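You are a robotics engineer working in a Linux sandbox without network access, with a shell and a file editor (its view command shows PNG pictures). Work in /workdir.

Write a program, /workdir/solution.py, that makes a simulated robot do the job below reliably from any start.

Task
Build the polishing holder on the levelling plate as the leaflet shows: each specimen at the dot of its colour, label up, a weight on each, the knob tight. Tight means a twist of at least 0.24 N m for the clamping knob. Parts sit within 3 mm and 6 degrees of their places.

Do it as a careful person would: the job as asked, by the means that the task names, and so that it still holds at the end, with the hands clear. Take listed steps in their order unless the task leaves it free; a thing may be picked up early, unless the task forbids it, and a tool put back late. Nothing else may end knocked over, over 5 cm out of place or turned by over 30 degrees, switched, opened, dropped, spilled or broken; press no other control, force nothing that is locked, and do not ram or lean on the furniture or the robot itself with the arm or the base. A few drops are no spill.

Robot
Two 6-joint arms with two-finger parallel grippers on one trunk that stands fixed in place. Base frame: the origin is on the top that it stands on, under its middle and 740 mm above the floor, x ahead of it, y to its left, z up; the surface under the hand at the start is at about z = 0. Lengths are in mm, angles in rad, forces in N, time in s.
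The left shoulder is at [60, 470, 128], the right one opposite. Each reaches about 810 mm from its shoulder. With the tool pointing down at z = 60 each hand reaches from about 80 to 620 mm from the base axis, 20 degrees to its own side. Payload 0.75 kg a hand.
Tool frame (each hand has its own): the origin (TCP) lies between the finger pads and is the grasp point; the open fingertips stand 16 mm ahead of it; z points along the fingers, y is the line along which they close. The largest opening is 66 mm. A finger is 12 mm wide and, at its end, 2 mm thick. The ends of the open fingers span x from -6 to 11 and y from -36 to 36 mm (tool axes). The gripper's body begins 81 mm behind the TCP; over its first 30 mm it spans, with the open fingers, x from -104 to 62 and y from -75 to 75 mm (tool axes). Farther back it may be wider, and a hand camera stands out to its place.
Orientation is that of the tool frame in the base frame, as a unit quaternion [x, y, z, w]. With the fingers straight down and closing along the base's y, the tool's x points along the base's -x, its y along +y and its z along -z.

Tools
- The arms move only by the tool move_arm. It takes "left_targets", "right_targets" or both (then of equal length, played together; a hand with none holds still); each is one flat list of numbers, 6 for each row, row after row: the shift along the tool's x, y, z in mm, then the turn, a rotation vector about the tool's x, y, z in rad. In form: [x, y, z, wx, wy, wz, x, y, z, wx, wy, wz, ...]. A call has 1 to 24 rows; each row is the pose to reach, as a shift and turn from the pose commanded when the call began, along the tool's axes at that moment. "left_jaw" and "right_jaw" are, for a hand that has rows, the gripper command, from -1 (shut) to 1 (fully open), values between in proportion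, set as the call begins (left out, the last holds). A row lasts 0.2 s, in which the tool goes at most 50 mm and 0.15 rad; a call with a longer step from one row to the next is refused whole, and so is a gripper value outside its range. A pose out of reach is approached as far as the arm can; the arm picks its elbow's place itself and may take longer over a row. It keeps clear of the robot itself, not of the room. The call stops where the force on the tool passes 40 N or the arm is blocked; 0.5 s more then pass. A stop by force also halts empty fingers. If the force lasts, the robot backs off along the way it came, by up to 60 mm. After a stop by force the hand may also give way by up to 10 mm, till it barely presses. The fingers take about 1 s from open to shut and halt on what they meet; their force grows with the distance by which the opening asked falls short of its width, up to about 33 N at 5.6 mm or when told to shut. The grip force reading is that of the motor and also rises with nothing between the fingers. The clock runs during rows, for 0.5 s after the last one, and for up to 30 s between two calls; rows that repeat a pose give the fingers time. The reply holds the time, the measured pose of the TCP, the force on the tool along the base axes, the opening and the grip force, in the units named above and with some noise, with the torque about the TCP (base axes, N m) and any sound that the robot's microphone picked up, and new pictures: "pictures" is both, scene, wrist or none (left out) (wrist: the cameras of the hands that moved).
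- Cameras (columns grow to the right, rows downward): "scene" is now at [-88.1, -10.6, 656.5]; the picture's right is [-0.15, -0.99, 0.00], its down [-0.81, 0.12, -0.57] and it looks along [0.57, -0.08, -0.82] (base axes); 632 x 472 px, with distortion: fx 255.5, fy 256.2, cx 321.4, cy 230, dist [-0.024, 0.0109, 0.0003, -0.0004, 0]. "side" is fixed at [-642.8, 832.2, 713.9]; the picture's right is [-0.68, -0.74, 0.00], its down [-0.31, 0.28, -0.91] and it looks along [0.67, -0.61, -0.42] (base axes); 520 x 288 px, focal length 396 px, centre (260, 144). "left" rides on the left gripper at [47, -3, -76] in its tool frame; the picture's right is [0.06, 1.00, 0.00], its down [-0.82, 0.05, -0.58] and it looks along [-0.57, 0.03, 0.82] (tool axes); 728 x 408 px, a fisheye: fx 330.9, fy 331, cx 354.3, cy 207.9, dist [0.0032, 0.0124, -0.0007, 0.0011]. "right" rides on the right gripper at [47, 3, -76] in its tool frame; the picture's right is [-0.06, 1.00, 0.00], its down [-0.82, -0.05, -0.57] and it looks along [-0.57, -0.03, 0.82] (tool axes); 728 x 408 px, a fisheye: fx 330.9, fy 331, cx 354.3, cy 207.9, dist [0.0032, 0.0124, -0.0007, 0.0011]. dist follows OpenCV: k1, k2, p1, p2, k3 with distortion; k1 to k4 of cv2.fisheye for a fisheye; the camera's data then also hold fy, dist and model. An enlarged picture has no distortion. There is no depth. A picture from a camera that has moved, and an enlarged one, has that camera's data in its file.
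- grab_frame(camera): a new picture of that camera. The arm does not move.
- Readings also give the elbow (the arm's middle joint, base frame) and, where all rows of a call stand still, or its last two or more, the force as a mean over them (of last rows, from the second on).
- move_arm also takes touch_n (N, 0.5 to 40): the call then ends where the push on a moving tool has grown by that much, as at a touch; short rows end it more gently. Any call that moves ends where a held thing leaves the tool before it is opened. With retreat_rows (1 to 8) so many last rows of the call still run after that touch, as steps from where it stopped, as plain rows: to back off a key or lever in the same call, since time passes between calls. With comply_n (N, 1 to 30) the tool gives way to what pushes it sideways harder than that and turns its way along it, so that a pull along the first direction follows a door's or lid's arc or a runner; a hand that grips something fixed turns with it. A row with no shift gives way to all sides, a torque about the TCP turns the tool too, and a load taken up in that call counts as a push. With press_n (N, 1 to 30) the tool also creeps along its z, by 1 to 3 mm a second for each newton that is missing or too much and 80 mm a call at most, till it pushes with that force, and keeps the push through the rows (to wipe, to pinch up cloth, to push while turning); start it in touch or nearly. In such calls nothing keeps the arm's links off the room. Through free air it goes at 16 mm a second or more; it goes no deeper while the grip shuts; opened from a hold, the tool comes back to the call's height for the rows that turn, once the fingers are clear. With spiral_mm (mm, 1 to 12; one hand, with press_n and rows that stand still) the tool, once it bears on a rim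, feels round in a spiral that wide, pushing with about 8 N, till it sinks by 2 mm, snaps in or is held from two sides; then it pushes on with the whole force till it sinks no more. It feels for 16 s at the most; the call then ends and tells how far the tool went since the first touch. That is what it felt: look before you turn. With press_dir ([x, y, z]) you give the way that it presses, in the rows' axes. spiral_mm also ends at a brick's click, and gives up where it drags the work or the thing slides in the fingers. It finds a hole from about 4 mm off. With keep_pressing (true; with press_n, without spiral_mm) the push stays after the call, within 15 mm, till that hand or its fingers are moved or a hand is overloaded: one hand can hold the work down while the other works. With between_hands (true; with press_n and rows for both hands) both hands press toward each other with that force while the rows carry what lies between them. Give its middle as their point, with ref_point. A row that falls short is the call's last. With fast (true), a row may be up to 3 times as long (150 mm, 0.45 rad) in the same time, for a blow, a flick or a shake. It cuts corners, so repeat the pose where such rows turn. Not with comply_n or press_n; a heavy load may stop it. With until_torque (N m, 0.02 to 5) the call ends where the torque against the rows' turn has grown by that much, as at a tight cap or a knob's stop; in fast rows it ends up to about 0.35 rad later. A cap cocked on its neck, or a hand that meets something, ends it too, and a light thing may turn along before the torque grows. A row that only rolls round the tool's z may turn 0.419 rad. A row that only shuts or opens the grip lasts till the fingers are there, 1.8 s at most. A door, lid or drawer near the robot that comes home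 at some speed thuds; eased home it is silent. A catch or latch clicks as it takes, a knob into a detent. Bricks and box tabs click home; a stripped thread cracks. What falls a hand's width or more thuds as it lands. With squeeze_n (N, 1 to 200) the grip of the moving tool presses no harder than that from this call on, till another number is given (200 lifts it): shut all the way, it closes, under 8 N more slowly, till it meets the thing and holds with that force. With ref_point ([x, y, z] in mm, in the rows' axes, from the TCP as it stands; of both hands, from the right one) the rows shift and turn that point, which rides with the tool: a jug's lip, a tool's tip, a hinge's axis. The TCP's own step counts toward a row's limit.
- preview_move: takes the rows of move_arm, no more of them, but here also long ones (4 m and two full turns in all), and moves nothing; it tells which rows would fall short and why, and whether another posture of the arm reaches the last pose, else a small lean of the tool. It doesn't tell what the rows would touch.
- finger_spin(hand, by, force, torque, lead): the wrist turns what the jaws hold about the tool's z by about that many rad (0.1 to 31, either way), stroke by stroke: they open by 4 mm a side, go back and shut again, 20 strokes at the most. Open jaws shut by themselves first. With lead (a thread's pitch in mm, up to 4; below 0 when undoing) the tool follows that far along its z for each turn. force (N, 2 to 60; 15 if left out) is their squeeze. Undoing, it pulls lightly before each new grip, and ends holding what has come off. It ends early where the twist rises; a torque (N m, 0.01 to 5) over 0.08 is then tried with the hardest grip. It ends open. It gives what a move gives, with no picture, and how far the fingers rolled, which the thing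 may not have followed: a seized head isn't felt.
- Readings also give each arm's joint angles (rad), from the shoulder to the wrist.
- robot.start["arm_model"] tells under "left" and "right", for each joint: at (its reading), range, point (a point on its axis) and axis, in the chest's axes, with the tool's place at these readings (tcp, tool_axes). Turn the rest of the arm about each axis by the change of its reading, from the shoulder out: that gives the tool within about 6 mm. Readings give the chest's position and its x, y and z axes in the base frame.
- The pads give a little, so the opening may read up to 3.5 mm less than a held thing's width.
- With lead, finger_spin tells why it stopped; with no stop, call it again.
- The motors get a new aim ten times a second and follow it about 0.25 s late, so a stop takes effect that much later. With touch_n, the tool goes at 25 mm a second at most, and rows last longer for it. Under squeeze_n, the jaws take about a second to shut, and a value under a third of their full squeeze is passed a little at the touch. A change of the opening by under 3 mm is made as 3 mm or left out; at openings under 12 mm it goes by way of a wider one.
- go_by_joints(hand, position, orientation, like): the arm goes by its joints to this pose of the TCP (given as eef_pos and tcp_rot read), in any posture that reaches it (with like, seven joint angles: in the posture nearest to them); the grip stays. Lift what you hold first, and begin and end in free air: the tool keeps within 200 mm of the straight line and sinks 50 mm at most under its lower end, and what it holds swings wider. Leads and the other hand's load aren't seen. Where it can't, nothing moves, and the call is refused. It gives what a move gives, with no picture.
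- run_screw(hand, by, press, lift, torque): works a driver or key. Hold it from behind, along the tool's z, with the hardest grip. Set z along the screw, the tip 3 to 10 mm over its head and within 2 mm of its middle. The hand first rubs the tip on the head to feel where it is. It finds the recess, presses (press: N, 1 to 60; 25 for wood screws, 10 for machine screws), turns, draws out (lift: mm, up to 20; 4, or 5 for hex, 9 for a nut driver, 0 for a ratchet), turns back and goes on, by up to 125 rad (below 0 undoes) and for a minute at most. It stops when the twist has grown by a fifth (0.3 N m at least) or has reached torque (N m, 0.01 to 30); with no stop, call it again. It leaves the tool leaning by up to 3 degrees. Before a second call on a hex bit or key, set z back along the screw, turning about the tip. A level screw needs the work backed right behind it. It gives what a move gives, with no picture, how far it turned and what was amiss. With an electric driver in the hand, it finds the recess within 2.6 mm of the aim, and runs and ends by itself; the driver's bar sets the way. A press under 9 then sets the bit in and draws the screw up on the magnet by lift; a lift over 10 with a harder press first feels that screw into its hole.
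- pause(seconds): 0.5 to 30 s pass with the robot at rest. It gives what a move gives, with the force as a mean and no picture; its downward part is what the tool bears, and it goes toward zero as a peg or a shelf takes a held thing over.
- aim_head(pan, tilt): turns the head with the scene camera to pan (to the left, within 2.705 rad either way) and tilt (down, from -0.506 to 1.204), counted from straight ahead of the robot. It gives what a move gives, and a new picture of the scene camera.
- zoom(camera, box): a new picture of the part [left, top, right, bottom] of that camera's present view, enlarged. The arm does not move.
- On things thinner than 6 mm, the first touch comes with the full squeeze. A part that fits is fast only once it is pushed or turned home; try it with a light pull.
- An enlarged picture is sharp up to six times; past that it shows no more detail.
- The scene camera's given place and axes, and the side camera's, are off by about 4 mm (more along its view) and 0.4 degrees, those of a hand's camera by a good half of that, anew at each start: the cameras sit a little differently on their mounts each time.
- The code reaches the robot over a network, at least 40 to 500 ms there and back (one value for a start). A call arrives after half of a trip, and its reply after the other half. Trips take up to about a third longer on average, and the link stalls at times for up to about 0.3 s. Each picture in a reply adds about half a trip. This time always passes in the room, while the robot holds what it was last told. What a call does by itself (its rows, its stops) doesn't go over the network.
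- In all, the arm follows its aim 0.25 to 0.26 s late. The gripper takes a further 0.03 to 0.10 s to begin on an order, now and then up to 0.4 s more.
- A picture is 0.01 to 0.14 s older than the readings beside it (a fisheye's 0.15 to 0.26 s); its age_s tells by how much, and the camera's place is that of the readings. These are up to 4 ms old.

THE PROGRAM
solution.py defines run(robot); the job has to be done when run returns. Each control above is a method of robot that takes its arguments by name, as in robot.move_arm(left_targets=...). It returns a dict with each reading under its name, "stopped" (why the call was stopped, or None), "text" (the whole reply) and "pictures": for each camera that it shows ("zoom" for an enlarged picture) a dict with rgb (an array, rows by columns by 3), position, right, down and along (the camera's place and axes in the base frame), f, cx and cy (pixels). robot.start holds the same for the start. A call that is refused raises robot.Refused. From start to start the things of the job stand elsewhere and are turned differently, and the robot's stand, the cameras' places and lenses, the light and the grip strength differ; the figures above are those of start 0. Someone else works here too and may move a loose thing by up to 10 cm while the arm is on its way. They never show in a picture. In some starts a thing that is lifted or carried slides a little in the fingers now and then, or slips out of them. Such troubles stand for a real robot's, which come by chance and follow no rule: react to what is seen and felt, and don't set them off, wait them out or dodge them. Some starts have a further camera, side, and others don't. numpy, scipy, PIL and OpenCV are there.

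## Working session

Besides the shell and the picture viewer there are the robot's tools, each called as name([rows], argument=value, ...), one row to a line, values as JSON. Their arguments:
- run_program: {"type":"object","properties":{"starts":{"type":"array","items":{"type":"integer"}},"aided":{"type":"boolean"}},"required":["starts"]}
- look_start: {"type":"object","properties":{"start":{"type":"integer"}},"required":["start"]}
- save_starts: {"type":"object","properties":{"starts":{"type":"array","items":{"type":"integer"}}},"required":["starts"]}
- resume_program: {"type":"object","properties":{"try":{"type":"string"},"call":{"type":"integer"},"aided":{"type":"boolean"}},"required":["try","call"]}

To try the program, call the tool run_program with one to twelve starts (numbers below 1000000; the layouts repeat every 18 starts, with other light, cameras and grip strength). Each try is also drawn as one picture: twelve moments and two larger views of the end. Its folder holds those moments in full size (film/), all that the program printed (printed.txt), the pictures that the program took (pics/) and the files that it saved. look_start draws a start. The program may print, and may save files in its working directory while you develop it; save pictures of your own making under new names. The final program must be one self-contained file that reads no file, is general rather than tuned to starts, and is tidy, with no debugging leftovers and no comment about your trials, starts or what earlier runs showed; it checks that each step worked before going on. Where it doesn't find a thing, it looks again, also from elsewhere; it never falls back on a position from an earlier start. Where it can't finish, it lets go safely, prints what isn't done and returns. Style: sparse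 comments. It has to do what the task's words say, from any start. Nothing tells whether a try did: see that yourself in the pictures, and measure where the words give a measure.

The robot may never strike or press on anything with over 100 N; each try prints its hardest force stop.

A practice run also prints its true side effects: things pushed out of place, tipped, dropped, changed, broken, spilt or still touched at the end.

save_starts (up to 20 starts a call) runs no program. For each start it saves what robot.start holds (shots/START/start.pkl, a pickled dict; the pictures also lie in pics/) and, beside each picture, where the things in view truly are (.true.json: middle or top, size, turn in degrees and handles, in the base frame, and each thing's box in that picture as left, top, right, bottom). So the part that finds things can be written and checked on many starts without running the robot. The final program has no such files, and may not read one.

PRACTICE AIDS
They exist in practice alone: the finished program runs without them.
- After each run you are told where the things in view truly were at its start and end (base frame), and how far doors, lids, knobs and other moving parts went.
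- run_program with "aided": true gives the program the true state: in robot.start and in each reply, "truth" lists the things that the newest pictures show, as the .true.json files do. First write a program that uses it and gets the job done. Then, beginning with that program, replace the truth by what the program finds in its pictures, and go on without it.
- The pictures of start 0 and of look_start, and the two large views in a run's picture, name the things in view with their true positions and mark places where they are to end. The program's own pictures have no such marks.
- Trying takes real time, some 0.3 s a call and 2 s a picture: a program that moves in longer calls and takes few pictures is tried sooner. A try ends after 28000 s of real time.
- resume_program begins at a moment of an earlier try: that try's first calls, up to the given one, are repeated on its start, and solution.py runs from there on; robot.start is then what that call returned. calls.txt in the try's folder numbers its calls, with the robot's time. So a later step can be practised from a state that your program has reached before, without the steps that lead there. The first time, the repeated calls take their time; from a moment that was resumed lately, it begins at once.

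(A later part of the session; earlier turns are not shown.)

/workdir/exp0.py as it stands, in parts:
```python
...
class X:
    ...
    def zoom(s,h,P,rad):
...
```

```bash
cd /workdir && cat src/e_bench.py src/f_plan.py
```

```text
# ---------------------------------------------------------------- the bench

def stances(*leans):
    """Orientations for pairs of a lean (degrees) and a number of headings."""
    return [about_z(2 * np.pi * k / count) @ about_y(np.radians(lean))
            for lean, count in leans for k in range(count)]


class Kind:
    """What the parts of one sort have in common.

    width is where the fingers take it; pinch is how far up its axis, from its top side and from
    its under side; seat is the height of its middle over the plate when built in; entry is how
    far over the seat it meets what guides it; hover is how far over it it can move sideways.
    """

    def __init__(self, name, shape, colour, width, pinch, seat, entry, hover):
        self.name, self.shape, self.colour, self.width, self.pinch = name, shape, colour, width, pinch
        self.seat, self.entry, self.hover = seat, entry, hover
        self.wide = shape.radius > 50
        self.spins = SIXTHS if self.wide else np.radians(np.arange(0, 360, 15))


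SPECIMEN_DISC = Kind("specimen disc", DISC, "white", 32, (7, 7), 12, 57, 85)
SPACER_RING = Kind("spacer ring", RING, "orange", 34, (3, -3), 30, 33, 60)
GUIDE_DISC = Kind("guide disc", GUIDE, "tan", 32, (6, 6), 47, 21, 50)
CLAMPING_KNOB = Kind("clamping knob", KNOB, "black", 34, (1, 1), 67, 12, 30)
LOAD_WEIGHT = Kind("load weight", WEIGHT, "yellow", 24, (12, 6), 47, 20, 62)
SPECIMENS = [Kind(colour + " specimen", SPECIMEN, colour, 32, (7.5, -5), 12, 10, 40)
             for colour in ("green", "black", "yellow", "red", "blue", "white")]
DOT_COLOURS = {"green": (60, 165, 95), "black": (45, 48, 52), "yellow": (215, 195, 50),
               "red": (185, 60, 58), "blue": (55, 90, 200), "white": (220, 225, 225)}
SEEN = 0.28


class Part:
    def __init__(self, kind):
        self.kind = kind
        self.pose = None
        self.seat = None
        self.tried = []


def levelled(pose):
    """The same round thing, with its y axis level."""
    x, y, _ = pose[:3, 2]
    return frame(about_z(np.arctan2(y, x)) @ about_y(tilt(pose)), pose[:3, 3])


def gaps(points, obstacles):
    """From each point to the nearest of some posed shapes, as far as that is near."""
    least = np.full(len(points), 200.0)
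    for shape, pose in obstacles:
        local = local_to(pose, points)
        if (local ** 2).sum(1).min() < (shape.size + 75) ** 2:
            least = np.minimum(least, shape.distance(local))
    return least


class Bench:
    """Where things are. A built-in part has a seat, its pose on the plate."""

    TABLE = Block(820, 1280, 100), frame(None, (325, 0, -50))
    ROBOT = [(Shape([(0, 0, 56, 0, 48), (0, 0, 44, 0, 110)]), frame()),
             (Shape([(0, 0, 32, 0, 600)]), frame(about_y(-0.33), (0, 0, 90)))] + [
             (Shape([(0, 0, 116, 0, 20), (0, 0, 75, 0, 150)]), frame(None, (60, y, 0)))
             for y in (470, -470)]

    def __init__(self):
        kinds = [SPECIMEN_DISC, *SPECIMENS, SPACER_RING, GUIDE_DISC, CLAMPING_KNOB] + [LOAD_WEIGHT] * 6
        self.parts = [Part(kind) for kind in kinds]
        self.plate = self.mat = None
        self.racks, self.leaflet, self.dots = [], [], {}

    def loose(self):
        return [part for part in self.parts if part.seat is None]

    def place_of(self, part):
        return part.pose if part.seat is None else self.plate @ part.seat

    def things(self, *but):
        """The plate and the parts, as posed shapes."""
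        return [(PLATE, self.plate)] + [(part.kind.shape, self.place_of(part)) for part in self.parts
                                        if part not in but and self.place_of(part) is not None]

    def obstacles(self, *but):
        return [self.TABLE, self.mat] + self.ROBOT + self.racks + self.leaflet + self.things(*but)

    def top(self):
        """The highest built-in disc, else the plate."""
        discs = [(part.kind.shape, self.place_of(part)) for part in self.parts
                 if part.kind.wide and part.seat is not None]
        return discs[-1] if discs else (PLATE, self.plate)

    def seats(self, kind):
        """The free places for a kind; the holes of the top disc say exactly where."""
        if kind in SPECIMENS:
            angles = [self.dots[kind.colour]]
        elif kind is LOAD_WEIGHT:
            angles = SIXTHS
        else:
            return [shifted(self.plate, UP * kind.seat)]
        holes = apply(self.top()[1], around(PITCH_RADIUS, np.array(angles)))
        holes[:, 2] = self.plate[2, 3] + kind.seat
        taken = [self.place_of(part)[:3, 3] for part in self.parts if part.seat is not None]
        return [frame(self.plate[:3, :3], hole) for hole in holes
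                if norm(taken - hole, axis=1).min() > 10]

    def gap_under(self, shape, pose):
        """How far the shape could sink onto the table, the mat or the holder."""
        points = apply(pose, shape.skin)
        ground = np.zeros(len(points))
        for base, place in (self.mat, (PLATE, self.plate), self.top()):
            top = place[2, 3] + base.level
            under = np.c_[points[:, :2], np.full(len(points), top - 3)]
            ground[base.distance(local_to(place, under)) < 0] = top
        return (points[:, 2] - ground).min()

    def rested(self, view, shape, pose):
        """Moves the pose along the line of sight till the shape rests on something."""
        way = pose[:3, 3] - view.eye
        for _ in range(2):
            pose = shifted(pose, -way / min(way[2], -0.2 * norm(way)) * self.gap_under(shape, pose))
        return pose

    def read_dots(self, view):
        colours = np.array([view.typical(apply(self.plate, around(3, SIXTHS) + dot)) * view.gain
                            for dot in around(DOT_RADIUS, SIXTHS)])
        wanted = np.array(list(DOT_COLOURS.values()))
        misfit = norm(np.log(wanted[:, None]) - np.log(colours), axis=2)
        self.dots = dict(zip(DOT_COLOURS, SIXTHS[linear_sum_assignment(misfit)[1]]))

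    def find_fixtures(self, view):
        """The mat and the leaflet behind it."""
        stroke = 4 * view.scale(self.plate[:3, 3])
        edge = np.vstack([patch[:, 0] for patch in view.patches("mat", stroke)
                          if cv2.contourArea(patch) > 80 * stroke ** 2])
        edge = view.on_level(edge, MAT_HEIGHT)[:, :2].astype(np.float32)
        middle, sides, degrees = cv2.minAreaRect(edge[norm(edge - self.plate[:2, 3], axis=1) < 480])
        self.mat = Block(*sides, 2 * MAT_HEIGHT), frame(about_z(np.radians(degrees)), (*middle, 0))
        for patch in view.patches("white", 1)[:3]:
            foot = view.on_level(patch[:, 0], 0)
            front = foot[foot[:, 0] < foot[:, 0].min() + 25]
            if np.ptp(front[:, 1]) > 200 and front[:, 0].min() > self.plate[0, 3]:
                pose = frame(about_y(0.47), (np.median(front[:, 0]) - 8, front[:, 1].mean(), 0))
                board = Block(30, np.ptp(front[:, 1]) + 30, 700), pose @ frame(None, (15, 0, 0))
                self.leaflet.append(board)

    def find_racks(self, view, close_up):
        """Finds the racks on the mat; close_up gives an enlarged view of some points."""
        mat, place = self.mat
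        beside = np.ones_like(view.free)
        view.blank(beside, apply(place, mat.skin))
        view.mask("grey")[beside > 0] = 0
        view.blank(view.mask("grey"), apply(self.plate, PLATE.skin))
        guesses = [spun(shifted(place, UP * MAT_HEIGHT), spin) for spin in (0, np.pi / 2)]
        for _ in range(4):
            fit = match(view, RACK, guesses, mat.half.max(), (3, 0.01, 0.1), colour="grey")
            pose = self.rested(view, RACK, fit.pose)
            near = close_up(apply(pose, RACK.skin * (4, 1.4, 1)))
            for shape, known in self.racks:
                near.blank(near.mask("grey"), apply(known, shape.skin))
            fit = locate(near, RACK, pose, 40, (2, 0.01, 0.1), colour="grey")
            if fit.support > 0.2:
                self.racks.append((RACK, self.rested(near, RACK, fit.pose)))
            view.blank(view.mask("grey"), apply(fit.pose, RACK.skin))

    def detect(self, view):
        """The loose parts that the view shows, as (kind, fit)."""
        kinds = list(dict.fromkeys(part.kind for part in self.loose()))
        built = [(part.kind.shape, self.place_of(part)) for part in self.parts
                 if part.seat is not None and not part.kind.wide]
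        stroke = 2.5 * view.f / view.eye[2]
        found = []
        for colour in dict.fromkeys(kind.colour for kind in kinds):
            patches = cv2.drawContours(np.zeros_like(view.free), view.patches(colour, stroke), -1, 1, -1)
            for shape, pose in built + self.racks * (colour == "black"):
                view.blank(patches, apply(pose, shape.skin))
            for _ in range(14):
                _, depth, _, pixel = cv2.minMaxLoc(cv2.distanceTransform(patches, cv2.DIST_L2, 5))
                if depth < 2 * stroke:
                    break
                spot = view.on_level(pixel, 20)
                fits = [(kind, self.identify(view, kind, spot)) for kind in kinds
                        if kind.colour == colour and 0.35 < depth / view.scale(spot) / kind.shape.radius < 2.1
                        and self.open_table(view, spot)]
                kind, fit = max(fits, key=lambda pair: pair[1].support, default=(None, Fit(None)))
                if fit.support > SEEN and view.share(apply(fit.pose, kind.shape.skin)) > 0.7:
                    found.append((kind, Fit(self.rested(view, kind.shape, fit.pose), fit.support)))
                    view.blank(patches, apply(fit.pose, kind.shape.skin))
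                if fits:
                    cv2.circle(patches, pixel, int(depth) + 2, 0, -1)
                else:
                    cv2.floodFill(patches, None, pixel, 0)
        return found

    def open_table(self, view, spot):
        """Whether the spot is on the table, and not behind the robot or the leaflet."""
        table, pose = self.TABLE
        return ((spot - view.eye) @ view.pose[:3, 2] > 0
                and (abs(local_to(pose, spot)) < table.half)[:2].all()
                and view.unhidden(spot[None], self.ROBOT + self.leaflet, -8)[0])

    def identify(self, view, kind, spot):
        """The best fit of a kind at the spot. It takes good evidence to call a part propped up."""
        shape = kind.shape

        def attempt(rotations, sway):
            guesses = [self.rested(view, shape, frame(r, spot - r @ shape.bulk)) for r in rotations]
            return match(view, shape, guesses, 0.4 * shape.radius + 10, (8, sway, 0.3),
                         self.racks, kind.colour)

        if kind.wide:
            fit = attempt([about_z(spin) for spin in SIXTHS / 6], 0.25)
        else:
            fit = attempt(stances((0, 1), (90, 14), (180, 1)), 0.05)
            if fit.support < 0.7:
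                propped = attempt(stances((25, 8), (60, 10), (120, 10), (155, 8)), 0.25)
                fit = propped if propped.support > fit.support + 0.06 else fit
            fit.pose = levelled(self.righted(view, kind, fit.pose))
        if kind.colour == "black":
            insert = around(5.2, np.arange(20) * np.pi / 10, shape.solids[0, 4])
            if (view.fill(apply(fit.pose, insert), "yellow") > 0.2) != (kind is CLAMPING_KNOB):
                fit.support *= 0.7
        return fit

    def righted(self, view, kind, pose):
        """Tells a part's top from its bottom where its outline does not."""
        over = pose @ frame(about_y(np.pi))
        if kind in SPECIMENS:
            near, far = (pose, over) if local_to(pose, view.eye)[2] > 0 else (over, pose)
            return near if view.labelled(near) else far
        return over if kind is SPACER_RING and pose[2, 2] < 0 else pose

    def take_stock(self, sightings):
        """Gives each loose part the best free sighting of its kind, or else of its colour."""
        for part in self.loose():
            part.pose = None
        for key in (lambda kind: kind, lambda kind: kind.colour):
            for kind, fit in sorted(sightings, key=lambda pair: -pair[1].support):
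                waiting = [part for part in self.loose() if part.pose is None
                           and key(part.kind) == key(kind) and part.kind.wide == kind.wide]
                if waiting and all(norm(fit.pose[:3, 3] - pose[:3, 3]) > 17 for _, pose in self.things()):
                    waiting[0].pose = fit.pose

    def sits(self, view, part, goal):
        """The part's pose, if the view shows it sitting at the goal."""
        kind = part.kind
        fit = locate(view, kind.shape, goal, 10, (6, 0.08, 0.1), self.things(part), kind.colour)
        toward, off = unit(view.eye - goal[:3, 3]), (fit.pose - goal)[:3, 3]
        trace("check", kind.name, np.r_[off, norm(np.cross(off, toward)), off @ toward, np.degrees(tilt(fit.pose))], fit.support)
        good = norm(np.cross(off, toward)) < 2.8 and -8 < off @ toward < 5 and tilt(fit.pose) < 0.1
        return fit.pose if good and fit.support > SEEN else None


# ---------------------------------------------------------------- planning

DOWN = np.diag([-1.0, 1.0, -1.0])
LEANS = sorted({sign * lean for lean in (0, 12, 24, 36, 44, 52, 70, 90, 110, 128, 136, 144, 156, 168, 180)
                for sign in (-1, 1)} - {-180})
SPARE_TO_TAKE, SPARE_TO_LEAVE, APPROACH = 10.0, 6.0, 65.0
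REGRASP_COST = 5.0


def grip(kind, lean, spin):
    """The tool's pose on a part, leaning from the part's axis by so many degrees."""
    pad = np.array([0.0 if kind is CLAMPING_KNOB else 3.0, 0.0, 10.0])
    pinch = frame(about_z(spin) @ about_y(np.radians(lean)), UP * kind.pinch[abs(lean) > 90])
    return pinch @ frame(DOWN, -DOWN @ pad)


def backed(tool, distance):
    return shifted(tool, -distance * tool[:3, 2])


class Planner:
    """Chooses the hand and the grip for a part, and a stop on the way where one grip won't do.

    A way is a hand with a grip. A table gives, for each way that works at a pose of the part,
    its cost and the pose of the part, turned about its axis as suits that way best.
    """

    def __init__(self, hands, bench, part):
        self.bench, self.part, self.kind = bench, part, part.kind
        wide = self.kind.wide
        self.ways = [(hand, lean, spin) for hand in hands for lean in LEANS
                     for spin in (SIXTHS[:3] / 3 if wide else (0.0,)) if not wide or abs(lean) <= 36]
        self.goal = self.table(bench.seats(self.kind), "build")
        self.stops = None

    def table(self, poses, purpose):
        kind, obstacles = self.kind, self.bench.obstacles(self.part)
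        gripper = Gripper(kind.width + (SPARE_TO_LEAVE if purpose == "build" else SPARE_TO_TAKE))
        poses = [spun(pose, spin) for pose in poses for spin in kind.spins]
        table = {}
        for way in self.ways:
            hand, lean, spin = way
            if purpose == "build" and kind is CLAMPING_KNOB and lean:
                continue
            held = grip(kind, lean, spin)
            options = [(self.strain(hand, pose @ held, purpose), pose) for pose in poses]
            for cost, pose in sorted(options, key=lambda option: option[0]):
                least = table.get(way, (np.inf,))[0]
                if cost >= least:
                    break
                cost += self.crowding(gripper, pose @ held, obstacles)
                if cost < least:
                    table[way] = cost, pose
        return table

    def strain(self, hand, tool, purpose):
        """What it costs the arm to work with this pose of the tool."""
        if tool[2, 2] > -0.5 or abs(tool[2, 1]) > 0.6:
            return np.inf
        q = hand.joints(tool)
        above = [shifted(tool, UP * (self.kind.hover if purpose == "build" else 45))]
        above += [backed(tool, APPROACH)] * (purpose != "build")
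        room = hand.chain.room(q)
        room = min(room, min(hand.chain.room(hand.joints(pose)) for pose in above) + 0.1) if room > 0 else 0
        if room < 0.1:
            return np.inf
        cost = (5 * max(0.5 - room, 0)) ** 2 + 0.04 * (q[3] ** 2 + q[5] ** 2)
        cost += 4 * (1 + tool[2, 2]) + 4 * tool[2, 1] ** 2
        if purpose == "take":
            cost += 0.03 * norm(q - hand.read) ** 2
            cost += 2 * sum(norm(difference(tool, tried)[3:]) < 0.4 for tried in self.part.tried)
        if purpose == "build" and not self.kind.wide:
            cost += (max(local_to(tool, self.bench.top()[1][:3, 3])[0] + 10, 0) / 40) ** 2
        return cost

    @staticmethod
    def crowding(gripper, tool, obstacles):
        """What it costs to come so near to other things; nearness to what is below counts less."""
        poses = tool, shifted(tool, UP * 8), backed(tool, 30)
        points = np.vstack([apply(pose, gripper.points) for pose in poses])
        plain, *others = (gaps(points, obstacles).reshape(3, -1) - gripper.margins).min(1)
        if min(plain, *others) < -3:
            return np.inf
        return (max(3 - plain, 0) / 1.5) ** 2 + (max(11 - min(others), 0) / 6) ** 2

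    def choose(self, taking):
        """The way to take the part, its pose at the end of that move, and whether that is its seat."""
        routes = {way: (cost, pose, True) for way, (cost, pose) in self.goal.items()}

        def cheapest(table):
            return min(((table[way][0] + routes[way][0], way) for way in table if way in routes),
                       key=lambda pair: pair[0], default=(np.inf, None))

        if cheapest(taking)[0] > REGRASP_COST + 1:
            self.stops = self.stops or [self.table([pose], "stop") for pose in self.free_places()]
            for stop in self.stops * 2:
                rest = cheapest(stop)[0] + REGRASP_COST
                for way, (cost, pose) in stop.items():
                    if cost + rest < routes.get(way, (np.inf,))[0]:
                        routes[way] = cost + rest, pose, False
        cost, way = cheapest(taking)
        if way is None:
            raise Failed(f"no way to take the {self.kind.name}")
        trace("plan", self.kind.name, way[0].side, way[1], cost, taking[way][0], routes[way])
        return way, *routes[way][1:]

    def free_places(self):
        """Poses in which the part can rest in the open, upright or lying."""
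        bench, shape = self.bench, self.kind.shape
        mat, place = bench.mat
        spots = np.mgrid[130:470:20, -330:331:20, 8:9].reshape(3, -1).T.astype(float)
        edge = abs(abs(local_to(place, spots))[:, :2] - mat.half[:2]).min(1)
        room = gaps(spots, bench.ROBOT + bench.racks + bench.leaflet + bench.things(self.part))
        room = np.minimum(room - shape.size, 60) * (edge > shape.size + 8) - 0.03 * abs(spots[:, 1])
        chosen = []
        for spot in spots[np.argsort(-room)[:(room > 15).sum()]]:
            if all(norm(spot - other) > 110 for other in chosen):
                chosen.append(spot)
        rotations = [] if self.kind is LOAD_WEIGHT else stances((0, 1))
        if not self.kind.wide and (self.kind is LOAD_WEIGHT or tilt(self.part.pose) > 0.8):
            rotations += stances((90, 8))
        poses = [frame(rotation, spot) for spot in chosen[:6] for rotation in rotations]
        return [shifted(pose, -UP * bench.gap_under(shape, pose)) for pose in poses]
```

```bash
cd /workdir && cat src/g_hand.py src/h_job.py src/z_trace.py build.py
```

```text
# ---------------------------------------------------------------- head and hands

def box_around(point, half):
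    return np.asarray(point) + Block(*2 * np.array(half)).skin


def eased(path, effort):
    """Resamples a path, one step for each unit of effort, with a gentle start and end."""
    along = np.r_[0, np.cumsum(np.asarray(effort) + 1e-6)]
    count = int(along[-1] + 2.5)
    speed = np.minimum(np.minimum(np.arange(count) + 0.7, count - np.arange(count) - 0.5), 2.5)
    marks = along[-1] * np.cumsum(speed) / speed.sum()
    return np.array([np.interp(marks, along, column) for column in np.transpose(path)]).T


class Head:
    """The scene camera; fix sets its mount right."""

    def __init__(self, link):
        self.link, self.fix, self.gain = link, np.eye(4), 1.0
        self.picture = link.call("aim_head", pan=0.0, tilt=1.1)["pictures"]["scene"]

    def look(self, points):
        """An enlarged view of the points, without what the arms hide."""
        whole = View(self.picture, camera_pose(self.picture) @ self.fix)
        pixels, size = whole.project(points), np.array([whole.width, whole.height])
        corner = np.clip(pixels.min(0), 0, size - 40)
        box = [int(v) for v in (*corner, *np.clip(pixels.max(0), corner + 39, size))]
        picture = self.link.call("zoom", camera="scene", box=box)["pictures"]["zoom"]
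        view = View(picture, camera_pose(picture) @ self.fix, self.gain)
        for arm in self.link.arms:
            gripper = Gripper(arm.width)
            view.cover(apply(arm.pose, gripper.points), np.maximum(gripper.margins, 6))
            view.cover(arm.chain.links(arm.read)[4:], [35] * 12)
        return view


class Hand(Arm):
    """An arm with its gripper and camera. hold is the pose of the held part in the tool frame."""

    def __init__(self, link, side, bench, head):
        super().__init__(link, side)
        self.bench, self.head, self.gain = bench, head, 1.0
        self.part = self.hold = None
        self.home = frame(DOWN, self.chain.shoulder + (240, 0, 170))

    def jaw(self, opening):
        return {self.side + "_jaw": float(np.clip(2 * opening / OPENING - 1, -1, 1))}

    def set_opening(self, opening):
        self.send([self.command], **self.jaw(opening))

    def glide(self, *poses, pace=18.0, **options):
        """Goes along straight lines, at so many millimetres a row."""
        path, effort = [self.read], []
        for start, end in zip((self.pose,) + poses, poses):
            step = difference(end, start)
            path += [self.joints(advanced(start, step * k / 6)) for k in range(1, 7)]
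            effort += [max(norm(step[:3]) / pace, norm(step[3:]) / 0.1) / 6] * 6
        self.follow(eased(path, effort), **options)

    def raised(self, pose, height):
        """Joint angles above a pose, drawn in as far as the arm's reach demands."""
        pose = shifted(pose, UP * max(height - pose[2, 3], 0))
        inward = unit((self.chain.shoulder - pose[:3, 3]) * (1, 1, 0))
        options = [self.joints(shifted(pose, inward * step)) for step in range(0, 200, 10)]
        q = next((q for q in options if q[2] - self.chain.bend > 0.4), options[-1])
        return np.clip(q, *(self.chain.limits + (0.05, -0.05)).T)

    def room_along(self, tools):
        """By how much a path passes things, less a margin that shrinks toward its ends."""
        gripper = Gripper(max(self.width, 44))
        points, margins = gripper.points, gripper.margins
        if self.part:
            points = np.vstack([points, apply(self.hold, self.part.kind.shape.skin)])
            margins = np.pad(margins, (0, len(points) - len(margins)))
        obstacles = self.bench.obstacles(self.part)
        room = np.array([(gaps(apply(tool, points), obstacles) - margins).min() for tool in tools])
        spots = np.array([tool[:3, 3] for tool in tools])
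        ends = [room[end] + 0.25 * norm(spots - spots[end], axis=1) for end in (0, -1)]
        return (room - np.minimum(np.minimum(*ends) - 4, 28)).min()

    def travel(self, pose, **options):
        """Goes by the joints to a pose, rising as far as it takes to pass over things."""
        best = None
        for height in (0, 130, 160, 200, 250, 310):
            corners = self.read, self.raised(self.pose, height), self.raised(pose, height), self.joints(pose)
            path = np.vstack([np.linspace(a, b, 8) for a, b in zip(corners, corners[1:])])
            tools = [self.pose_at(q) for q in path]
            room = self.room_along(tools) if self.bench.mat else 0.0
            if best is None or room > best[0] + 2:
                best = room, path, tools
            if room >= 0:
                break
        room, path, tools = best
        trace("travel", self.side, room, height)
        steps = [difference(b, a) for a, b in zip(tools, tools[1:])]
        self.follow(eased(path, [max(norm(s[:3]) / 36, norm(s[3:]) / 0.125) for s in steps]), **options)

    def park(self):
        if norm(difference(self.pose, self.home)[:3]) > 45:
            self.travel(self.home)

    def vantage(self, point, distance, roll=0.0):
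        """A pose from which the camera looks at a point, or None if there is none."""
        x, y, _ = point - self.chain.shoulder
        for lean in (0.15, 0.35, 0.0, 0.55, -0.2, -0.45):
            tool = frame(about_z(np.arctan2(y, x)) @ about_y(-lean) @ DOWN @ about_z(roll))
            tool = shifted(tool, point - apply(tool @ self.mount, UP * distance))
            if (self.chain.room(self.joints(tool)) > 0.25
                    and Planner.crowding(Gripper(OPENING), tool, self.bench.obstacles()) == 0):
                return tool
        return None

    def snap(self):
        picture = self.link.call("zoom", camera=self.side, box=[150, 0, 558, 408])["pictures"]["zoom"]
        return View(picture, self.pose @ self.mount, self.gain, 0.6)

    def look(self, view=None):
        """The camera's view, without the fingers."""
        view = view or self.snap()
        view.place(self.pose @ self.mount)
        for finger in Gripper(self.width).fingers:
            view.blank(view.free, apply(self.pose, finger))
        return view

    def calibrate(self):
        """Learns where the camera sits from the fingertips, and where the hand is from the plate."""
        shifts, plate = [], self.bench.plate
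        nominal = self.mount
        for roll, opening, distance in ((0.0, 30, 250), (0.9, 50, 230), (-0.9, 40, 220), (0.0, 34, 200)):
            pose = self.vantage(plate[:3, 3], distance, roll)
            if pose is None:
                continue
            self.travel(pose, **self.jaw(opening))
            view = self.snap()
            fit = locate(view, Gripper(self.width), self.pose, 5, (4, 0.002, 0.002))
            if fit.support > 0.5:
                shifts.append((inv(fit.pose) @ view.pose - nominal)[:3, 3])
                self.mount = shifted(nominal, np.mean(shifts, 0))
            view = self.look(view)
            fit = locate(view, PLATE, plate, 45, (25, 0.15, 0.15), spins=(-0.1, -0.05, 0, 0.05, 0.1))
            if fit.support > 0.45:
                self.correct(plate @ inv(fit.pose) @ self.pose)
                self.gain = mat_gain(view, fit.pose)
        if not shifts or np.isscalar(self.gain):
            raise Failed(f"the {self.side} camera does not find its fingers and the plate")

    def find(self, part):
        """Takes a close look at a part and at what is around it."""
        bench, view, kind = self.bench, self.look(), part.kind
        fit = bench.identify(view, kind, apply(part.pose, kind.shape.bulk))
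        if fit.support < 0.4:
            raise Failed(f"the {kind.name} is not where it was")
        gap = bench.gap_under(kind.shape, fit.pose)
        gap *= 0.7 * (abs(gap) < 9)
        self.error[8] -= gap
        view.place(self.pose @ self.mount)
        shift = fit.pose[:3, 3] - UP * gap - part.pose[:3, 3]
        part.pose = shifted(fit.pose, -UP * gap)
        for other in bench.loose():
            if other is not part and other.pose is not None and norm((other.pose - part.pose)[:3, 3]) < 110:
                shape, guess = other.kind.shape, shifted(other.pose, shift * (norm(shift) < 8))
                fit = locate(view, shape, guess, 8, (4, 0.05, 0.1), bench.racks, other.kind.colour)
                if fit.support > 0.5 and view.share(apply(fit.pose, shape.skin)) > 0.7:
                    other.pose = fit.pose

    def take(self, part, pose, held):
        """Grips the part, which lies at that pose, and lifts it."""
        kind = part.kind
        self.glide(backed(pose @ held, 24))
        others = self.bench.racks + self.bench.things(part)
        fit = locate(self.look(), kind.shape, pose, 8, (5, 0.05, 0.05), others, kind.colour)
        if fit.support < SEEN:
            raise Failed(f"the {kind.name} has moved")
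        part.pose, tool = fit.pose, fit.pose @ held
        self.glide(backed(tool, 16), backed(tool, 1), pace=6)
        for _ in range(4):
            if (abs(local_to(tool, self.pose[:3, 3])) < (1.8, 1.2, 1.6)).all():
                break
            self.glide(tool)
        trace("take", kind.name, tool, self.pose)
        self.hold = inv(self.pose) @ part.pose
        self.set_opening(0)
        if not -6 < self.width - kind.width < 2.5:
            raise Failed(f"the fingers missed the {kind.name}")
        self.part = part
        self.drag.forget()
        self.glide(shifted(tool, UP * 48), pace=9)

    def measure_hold(self, view):
        kind, pose = self.part.kind, self.pose @ self.hold
        fit = locate(view, kind.shape, pose, 5, (3, 0.1, 0.1))
        if fit.support < 0.5:
            pivots = [self.pose @ frame(about_y(angle), UP * 10) @ frame(None, UP * -10) @ self.hold
                      for angle in np.linspace(-0.6, 0.6, 9)]
            guesses = [shifted(pivot, UP * -drop) for pivot in pivots for drop in (0, 4, 8)]
            wider = match(view, kind.shape, guesses, 10, (5, 0.15, 0.15))
            fit = wider if wider.support > fit.support + 0.05 else fit
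        if fit.support < SEEN:
            raise Failed(f"the {kind.name} is not seen in the fingers")
        self.hold = inv(self.pose) @ fit.pose

    def sight(self):
        """Measures where the hand and what it holds are, against the top of the stack."""
        view, held = self.look(), []
        if self.part:
            self.measure_hold(view)
            held = [(self.part.kind.shape, self.pose @ self.hold)]
        if self.part and self.part.kind.wide:
            shape, pose = held[0]
            fit = locate(self.head.look(box_around(pose[:3, 3], (100, 100, 15))), shape, pose, 14, (8, 0.04, 0.04))
            true_pose = fit.pose @ inv(self.hold)
        else:
            shape, pose = self.bench.top()
            others = [thing for thing in self.bench.things(self.part) if thing[0] is not shape]
            fit = locate(view, shape, pose, 14, (8, 0.04, 0.04), others + held, spins=(-0.04, 0, 0.04))
            true_pose = pose @ inv(fit.pose) @ self.pose
        if fit.support < SEEN:
            raise Failed("the holder is not where it was")
        trace("sight", difference(true_pose, self.pose), fit.support, self.hold)
        self.correct(true_pose)
        view.place(self.pose @ self.mount)
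        return view

    def tool_for(self, goal, height):
        return shifted(goal, UP * height) @ inv(self.hold)

    def miss(self, goal):
        """How far the foot of the held part is from its place at the goal."""
        foot = UP * self.part.kind.shape.solids[:, 3].min()
        return apply(self.pose @ self.hold, foot) - apply(goal, foot)

    def line_up(self, goal):
        """Brings the held part to just above what it goes into."""
        height = self.part.kind.entry + 6
        over = max(self.miss(goal)[2], height)
        self.glide(self.tool_for(goal, over), self.tool_for(goal, height), pace=9)
        self.sight()
        for _ in range(7):
            askew = norm(difference(self.pose @ self.hold, goal)[3:])
            if norm(self.miss(goal)[:2]) < 0.55 and askew < 0.015:
                break
            self.follow([self.joints(self.tool_for(goal, height))])
        trace("lined", self.miss(goal), askew)

    def lower(self, goal):
        """Lowers the held part to its goal; false if it stays up on something."""
        aim = self.miss(goal)[2]
        while aim > -2 and self.miss(goal)[2] - aim < 8:
            aim = max(aim - 16, -2)
            self.glide(self.tool_for(goal, aim), pace=4, free=False)
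            trace("lower", aim, self.miss(goal))
        return self.miss(goal)[2] < 3.5

    def let_go(self, rise):
        """Opens the fingers a little and draws them straight up."""
        self.set_opening(self.part.kind.width + SPARE_TO_LEAVE)
        self.part = None
        self.drag.forget()
        self.glide(shifted(self.pose, UP * rise), pace=10)

    def set_down(self, pose):
        part = self.part
        self.travel(self.tool_for(pose, 40))
        self.measure_hold(self.look())
        self.glide(self.tool_for(pose, 12), pace=9)
        self.lower(shifted(pose, UP * -2))
        part.pose = levelled(pose) if not part.kind.wide else pose
        self.let_go(45)

    def build_in(self, goal):
        part, kind = self.part, self.part.kind
        self.travel(self.tool_for(goal, kind.hover))
        self.sight()
        for offset in ((0, 0, 0), (0, 0, 0), *around(1.3, SIXTHS[::2])):
            self.line_up(shifted(goal, offset))
            if self.screw_down(goal) if kind is CLAMPING_KNOB else self.lower(shifted(goal, offset)):
                break
        else:
            raise Failed(f"the {kind.name} does not go in")
        self.let_go(max(kind.hover, 45))
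        part.pose = goal

    def screw_down(self, goal):
        raise SystemExit


# ---------------------------------------------------------------- the job

class Job:
    def __init__(self, robot):
        self.link, self.bench = Link(robot), Bench()
        self.head = Head(self.link)
        self.hands = [Hand(self.link, side, self.bench, self.head) for side in ("left", "right")]

    def park(self, but=None):
        for hand in self.hands:
            if hand is not but:
                hand.park()

    def find_plate(self, view):
        """Finds the plate anywhere in the view; returns a close view of it and the fit in that."""
        guesses = [frame(None, (x, 0, PLATE_HEIGHT)) for x in range(120, 480, 20)]
        fits = [match(view, PLATE, [guess], 350, (10, 0.02, 1)) for guess in guesses]
        fits = [fit for fit in fits if abs(fit.pose[2, 3] - PLATE_HEIGHT) < 25]
        for fit in sorted(fits, key=lambda fit: -fit.support)[:4]:
            near = self.head.look(box_around(fit.pose[:3, 3], (125, 125, 10)))
            fit = locate(near, PLATE, fit.pose, 20, (15, 0.05, 0.2), spins=SIXTHS / 6)
            if fit.support > 0.45:
                return near, fit
        raise Failed("the levelling plate is not seen")

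    def get_bearings(self):
        """The plate lies level on the mat; that sets the scene camera right, and then the arms."""
        bench, head = self.bench, self.head
        self.park()
        near, fit = self.find_plate(head.look(box_around((300, 0, 0), (300, 520, 0))))
        middle = near.on_level(near.project(fit.pose[:3, 3]), PLATE_HEIGHT)
        bench.plate = frame(about_z(heading(fit.pose)), middle)
        head.fix = head.fix @ inv(near.pose) @ bench.plate @ inv(fit.pose) @ near.pose
        head.gain = near.gain = mat_gain(near, fit.pose)
        near.place(bench.plate @ inv(fit.pose) @ near.pose)
        bench.read_dots(near)
        view = head.look(box_around(middle + (90, 0, 0), (270, 440, 20)))
        bench.find_fixtures(view)
        bench.find_racks(view, head.look)
        self.survey()
        for hand in self.hands[::-1]:
            self.park(but=hand)
            hand.calibrate()

    def survey(self):
        """Looks over the table for the loose parts, and farther out if any is missing."""
        bench, sightings = self.bench, []
        self.park()
        near = [(x, y) for x in (135, 395) for y in (-310, -20, 270)]
        far = [(x, y) for x in (60, 330, 600) for y in (-500, 480)] + [(600, -170), (600, 160)]
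        for spots in (near, far):
            for x, y in spots:
                sightings += bench.detect(self.head.look(box_around((x, y, 25), (165, 200, 25))))
            bench.take_stock(sightings)
            if all(part.pose is not None for part in bench.loose()):
                break
        trace("survey", [(part.kind.name, part.pose) for part in bench.loose()])
        return sightings

    def search(self, part):
        """Looks for a missing part again, then with the hands' cameras."""
        sightings = self.survey()
        for hand, side in zip(self.hands, (1, -1)):
            for x, y in [(x, y) for y in (0, 170, 340, 510) for x in (120, 290, 460)]:
                pose = hand.vantage(np.array([x, side * y, 0.0]), 300)
                if part.pose is None and pose is not None:
                    self.park(but=hand)
                    hand.travel(pose, **hand.jaw(OPENING))
                    sightings += self.bench.detect(hand.look())
                    self.bench.take_stock(sightings)
        if part.pose is None:
            raise Failed(f"the {part.kind.name} is not seen")

    def move(self, part):
        """Takes the part to its seat, or to a place from which it can get there."""
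        planner, looked = Planner(self.hands, self.bench, part), []
        for _ in range(4):
            taking = planner.table([part.pose], "take")
            way, goal, final = planner.choose(taking)
            hand, pose, held = way[0], taking[way][1], grip(part.kind, *way[1:])
            start = backed(pose @ held, APPROACH)
            if hand in looked and norm(difference(start, hand.pose)[3:]) < 0.45:
                break
            self.park(but=hand)
            hand.travel(start, **hand.jaw(part.kind.width + SPARE_TO_TAKE))
            if len(looked) == 2 and hand in looked:
                break
            hand.find(part)
            looked.append(hand)
        part.tried.append(pose @ held)
        hand.take(part, pose, held)
        part.tried.pop()
        if final:
            hand.build_in(goal)
            self.check(hand, part, goal)
        else:
            hand.set_down(goal)

    def view_holder(self):
        self.park()
        return self.head.look(box_around(self.bench.plate[:3, 3] + 35 * UP, (100, 100, 35)))

    def check(self, hand, part, goal):
        """Looks whether the part sits in its place, if need be with both cameras."""
        bench, kind = self.bench, part.kind
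        pose = None if kind.wide else bench.sits(hand.sight(), part, goal)
        if pose is None:
            pose = bench.sits(self.view_holder(), part, goal)
        if pose is None:
            raise Failed(f"the {kind.name} does not sit right")
        askew = wrap(heading(pose) - heading(bench.plate), np.pi / 3) * kind.wide
        part.seat = frame(about_z(askew), local_to(bench.plate, goal[:3, 3]))

    def recover(self):
        """Frees the hands and looks at everything anew."""
        for hand in self.hands:
            if hand.part and hand.width > hand.part.kind.width - 8:
                hand.glide(shifted(hand.pose, UP * hand.part.kind.hover))
                planner = Planner([hand], self.bench, hand.part)
                raise SystemExit
            hand.part = None
            if hand.pose[2, 3] < 120:
                hand.set_opening(max(hand.width + 8, 40))
                hand.glide(shifted(hand.pose, UP * 45))
        self.survey()

    def next_part(self):
        """The next part by the leaflet; of the weights, those that are not upright go first."""
        loose = self.bench.loose()
        alike = [part for part in loose if part.kind is loose[0].kind and part.pose is not None]
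        return max(alike, key=lambda part: round(tilt(part.pose)), default=loose[0])

    def run(self):
        self.get_bearings()
        troubles = 0
        while self.bench.loose():
            part = self.next_part()
            try:
                if part.pose is None:
                    self.search(part)
                self.move(part)
            except Failed as trouble:
                print(trouble)
                trace("trouble", str(trouble))
                troubles += 1
                if troubles > 4:
                    raise
                self.recover()
        self.park()


def run(robot):
    Job(robot).run()


import pickle, traceback, time
TRACE = []
COUNT = [0]
NAMES = {id(globals()[n]): n for n in "PLATE DISC GUIDE SPECIMEN RING KNOB WEIGHT RACK".split()}
def trace(*items):
    if items[0] == "call":
        COUNT[0] += 1
        r = items[3]
        a = {k: (v if not k.endswith("targets") else len(v) // 6) for k, v in items[2].items()}
        items = items[:2] + (a, {k: v for k, v in r.items() if k != "pictures"})
    TRACE.append((COUNT[0],) + items)
_match, _init = match, View.__init__
def match(view, shape, guesses, reach, slack, others=(), colour=None):
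    fit = _match(view, shape, guesses, reach, slack, others, colour)
    import sys
    f = sys._getframe(1)
    while f.f_code.co_name in ("locate", "attempt", "<listcomp>"): f = f.f_back
    trace("fit", f.f_code.co_name, view.number, view.pose, NAMES.get(id(shape)) or 2 * shape.sides[1][0][1], fit.pose.copy(), fit.support,
          [(NAMES[id(s)], p) for s, p in others if id(s) in NAMES])
    return fit
def _numbered(self, *a, **k):
    self.number = COUNT[0]
    _init(self, *a, **k)
View.__init__ = _numbered
def save_trace():
    pickle.dump(TRACE, open("trace.pkl", "wb"))
_run = run
def run(robot):
    try:
        _run(robot)
    except BaseException:
        print(traceback.format_exc()[-900:])
    save_trace()
import glob,sys,re
parts=[open(f).read() for f in sorted(glob.glob('/workdir/src/[a-y]_*.py'))]
src=''.join(parts)
if len(sys.argv)>1 and sys.argv[1]=='final':
    src=re.sub(r'^\s*trace\(.*\n','',src,flags=re.M).rstrip()+'\n'
else:
    src+=open('/workdir/src/z_trace.py').read()
    for f in sys.argv[1:]: src+=open(f).read()
open('/workdir/solution.py','w').write(src)
```

```bash
cd /workdir && cat > solution.py <<'EOF'
import numpy as np
def show(tag, r, side="left"):
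    print(tag, r.get("clock"), r[side+"_eef_pos"], r[side+"_tcp_rot"], r[side+"_wrist_force"], r[side+"_torque"], r[side+"_width"], r["stopped"])
def run(robot):
    r = robot.start
    side = "left" if r["left_width"] < 40 and abs(r["left_eef_pos"][1]) < 200 else "right"
    show("start", r, side)
    for k in range(3):
        r = robot.move_arm(**{side+"_targets": [0,0,2,0,0,0, 0,0,4,0,0,0, 0,0,4,0,0,0]})
        show("down", r, side)
    robot.zoom(camera=side, box=[150,0,558,408])
    for k in range(4):
        r = robot.finger_spin(hand=side, by=20.0, force=15, torque=0.35, lead=1.25)
        show("spin", r, side)
        print([k for k in r.keys() if not k.startswith(("left","right"))])
        print("\n".join(l for l in r["text"].split("\n") if not l.startswith(("left","right","chest","head"))))
        robot.zoom(camera=side, box=[150,0,558,408])
EOF
tail -3 runs/015_start4/calls.txt
```

```text
243 343.6 s move_arm
244 344.6 s move_arm
245 345.5 s move_arm
```

resume_program(try="015_start4", call=245)

```text
start 4: the program ran to its end; ended at 635 s after 12 calls; force stops 0; side effects: none; picture: runs/016_start4/film.png
truly, at the start (base frame, mm): specimen disc middle [253.0, 195.0, 20.0], turned -90.0 degrees; guide disc middle [462.0, 330.0, 19.0], turned 167.0 degrees; spacer ring middle [268.0, 376.0, 12.0], turned 8.0 degrees; green specimen middle [246.0, -228.0, 20.0], turned -56.0 degrees; load weight middle [320.0, -170.0, 32.0], turned -90.0 degrees; black specimen middle [195.0, -170.0, 20.0], turned -90.0 degrees; load weight middle [320.0, -240.0, 32.0], turned -90.0 degrees; yellow specimen middle [200.0, -357.0, 20.0], turned -163.0 degrees; load weight middle [320.0, -310.0, 32.0], turned -90.0 degrees; red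 specimen middle [254.0, -384.0, 20.0], turned 94.0 degrees; load weight middle [460.0, -199.0, 31.0], turned -154.0 degrees; blue specimen middle [195.0, -267.0, 20.0], turned -91.0 degrees; load weight middle [452.0, -292.0, 31.0], turned 68.0 degrees; white specimen middle [263.0, -140.0, 20.0], turned 106.0 degrees; load weight middle [466.0, -347.0, 31.0], turned 130.0 degrees; clamping knob middle [285.0, 325.0, 17.0], turned -90.0 degrees
truly, at the end (base frame, mm): specimen disc middle [269.0, -9.0, 32.0], turned -90.0 degrees; guide disc middle [269.0, -9.0, 67.0], turned 146.0 degrees; spacer ring middle [270.0, -9.0, 50.0], turned -77.0 degrees; green specimen middle [268.0, -65.0, 32.0], turned -47.0 degrees; load weight middle [320.0, -170.0, 32.0], turned -90.0 degrees; black specimen middle [317.0, -37.0, 32.0], turned -55.0 degrees; load weight middle [320.0, -240.0, 32.0], turned -90.0 degrees; yellow specimen middle [318.0, 18.0, 32.0], turned -50.0 degrees; load weight middle [320.0, -310.0, 32.0], turned -90.0 degrees; red specimen middle [269.0, 47.0, 32.0], turned -26.0 degrees; load weight middle [460.0, -199.0, 31.0], turned -154.0 degrees; blue specimen middle [220.0, 19.0, 32.0], turned -106.0 degrees; load weight middle [452.0, -292.0, 31.0], turned 68.0 degrees; white specimen middle [220.0, -38.0, 32.0], turned 127.0 degrees; load weight middle [466.0, -347.0, 31.0], turned 130.0 degrees; clamping knob middle [269.0, -9.0, 92.0], turned 67.0 degrees
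start 345.5 [273.9, -4.4, 115.9] [0.587, 0.809, 0.007, -0.02] [5.5, -11.6, 0.7] [0.03, 0.11, 0.01] 33.1 None
down 346.7 [274.0, -4.7, 114.0] [0.587, 0.81, 0.006, -0.018] [5.5, -12.8, 0.5] [0.13, 0.15, 0.03] 33.1 None
down 347.9 [273.3, -4.6, 110.5] [0.587, 0.81, 0.006, -0.018] [5.3, -13.5, 1.9] [0.16, 0.17, -0.01] 33.1 None
down 349.0 [273.2, -4.4, 110.4] [0.587, 0.809, 0.005, -0.015] [5.2, -11.5, 6.1] [0.2, 0.18, 0.02] 33.1 None
spin 412.4 [272.4, -2.6, 94.9] [0.968, -0.25, -0.016, -0.01] [-4.0, 8.5, -1.6] [-0.21, -0.07, 0.0] 50.5 None
['stopped', 'text', 'clock', 'chest position', 'chest axes', 'head pan, tilt', 'fingers rolled', 'strokes', 'pictures']
clock: 412.4
fingers rolled: 8.273
strokes: 8
spin 482.1 [272.6, -4.7, 94.3] [0.946, -0.324, -0.011, -0.008] [-0.5, 4.0, -1.4] [-0.12, -0.15, 0.05] 66.1 None
['stopped', 'text', 'clock', 'chest position', 'chest axes', 'head pan, tilt', 'fingers rolled', 'strokes', 'pictures']
clock: 482.1
fingers rolled: 3.386
strokes: 5
spin 545.0 [275.5, -4.6, 90.5] [0.984, -0.18, -0.008, -0.009] [0.4, -2.3, 0.8] [0.18, -0.01, -0.05] 49.8 the twist at the wrist rose to the torque asked for
['stopped', 'text', 'clock', 'chest position', 'chest axes', 'head pan, tilt', 'fingers rolled', 'strokes', 'pictures']
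clock: 545.0
fingers rolled: 4.259
strokes: 6
stopped: the twist at the wrist rose to the torque asked for
spin 635.3 [267.3, -8.5, 89.5] [0.857, -0.515, -0.008, -0.01] [1.2, -3.0, -1.2] [-0.06, -0.13, -0.01] 65.7 None
['stopped', 'text', 'clock', 'chest position', 'chest axes', 'head pan, tilt', 'fingers rolled', 'strokes', 'pictures']
clock: 635.3
fingers rolled: 3.892
strokes: 5
```

```bash
cd /workdir && ls runs/016_start4 runs/016_start4/pics | head -40; tail -14 runs/016_start4/calls.txt; cat mont.py
```

```text
runs/016_start4:
calls.txt
film
film.png
pics
printed.txt
solution.py

runs/016_start4/pics:
287_zoom.json
287_zoom.png
290_zoom.json
290_zoom.png
293_zoom.json
293_zoom.png
296_zoom.json
296_zoom.png
299_zoom.json
299_zoom.png
244 344.6 s move_arm
245 345.5 s move_arm
246 346.7 s move_arm
247 347.9 s move_arm
248 349.0 s move_arm
249 349.1 s zoom
250 412.4 s finger_spin
251 412.4 s zoom
252 482.1 s finger_spin
253 482.1 s zoom
254 545.0 s finger_spin
255 545.0 s zoom
256 635.3 s finger_spin
257 635.3 s zoom
import sys
from PIL import Image, ImageDraw
def mont(files, out, cols=2, scale=1.0, label=True):
    ims=[Image.open(f).convert('RGB') for f in files]
    ims=[i.resize((int(i.width*scale),int(i.height*scale)), Image.LANCZOS) if scale!=1 else i for i in ims]
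    w=max(i.width for i in ims); h=max(i.height for i in ims)
    rows=(len(ims)+cols-1)//cols
    M=Image.new('RGB',(w*cols,h*rows))
    for k,i in enumerate(ims):
        M.paste(i,((k%cols)*w,(k//cols)*h))
        if label: ImageDraw.Draw(M).text(((k%cols)*w+3,(k//cols)*h+3),'/'.join(files[k].split('/')[-3:]).replace('pics/',''),fill=(255,0,255))
    M.save(out)
if __name__=='__main__':
    mont(sys.argv[4:],sys.argv[1],int(sys.argv[2]),float(sys.argv[3]))
```

View /workdir/runs/016_start4/film.png

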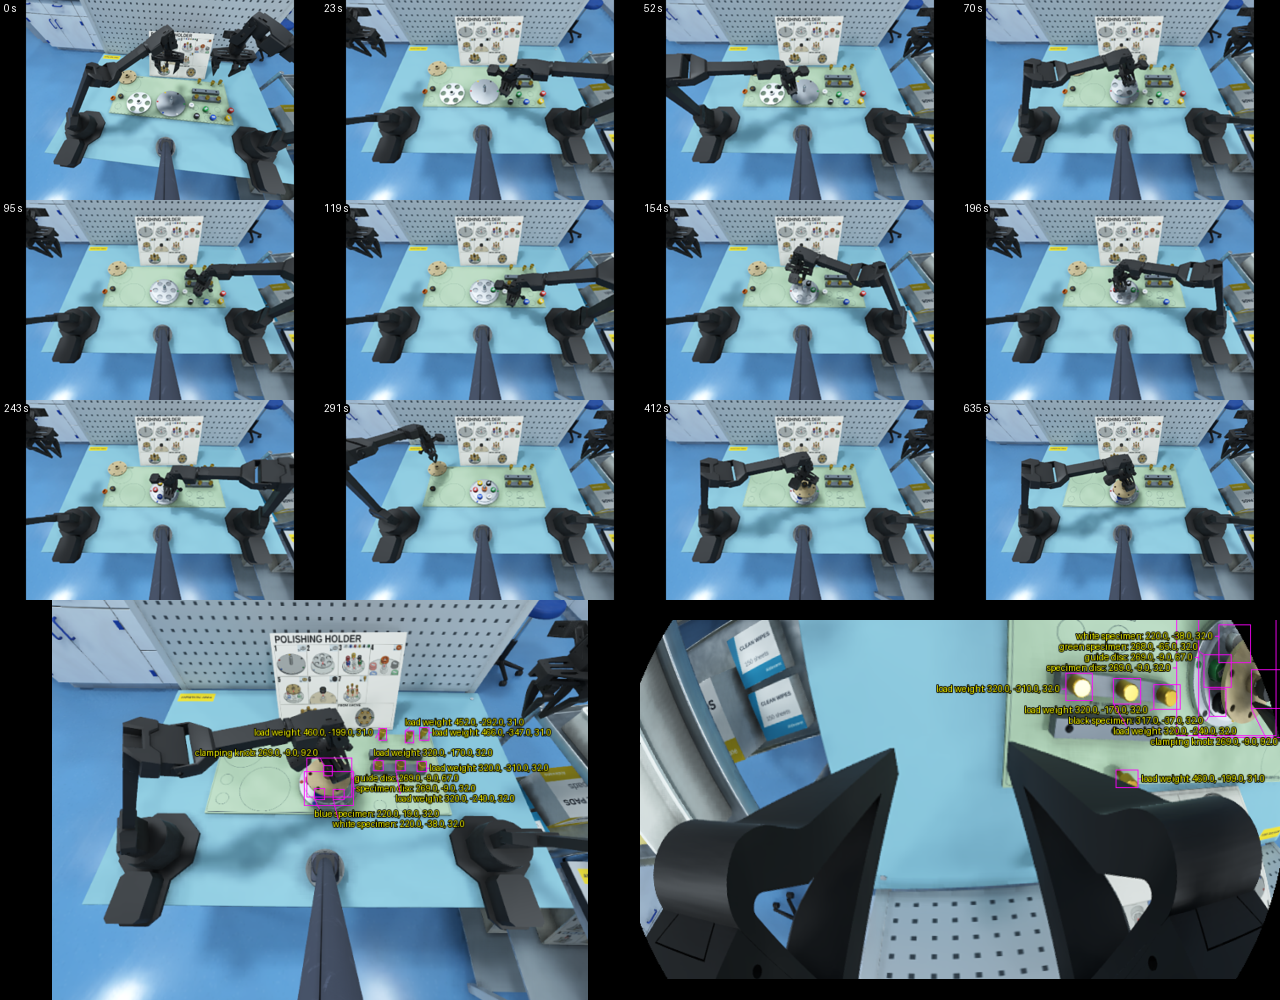

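```bash
cd /workdir && python3 mont.py v/a.png 3 0.6 runs/016_start4/pics/*_zoom.png && python3 rep.py runs/015_start4 225 246 sight lined lower plan take
```

```text
225 lower -2 [-0.1  0.  -0.9]
229 PLAN clamping knob left lean 0 cost 0.1/0.1 final True
231 PLAN clamping knob left lean 0 cost 0.1/0.0 final True
235 take [-0.6  0.5 -0.2]
239 sight [-0.1 1.  2.6][-0.3 -0.7 -1.2] s0.58 hold [ 1.   0.1 10.2] ax [ 0.  0. -1.]
241 sight [-0.3 -0.3 -0.2][-0. -0.3 -0.6] s0.57 hold [ 0.9  0.1 10.3] ax [ 0.  0. -1.]
245 lined [ 0.4  0.2 18.3] 0.1
```

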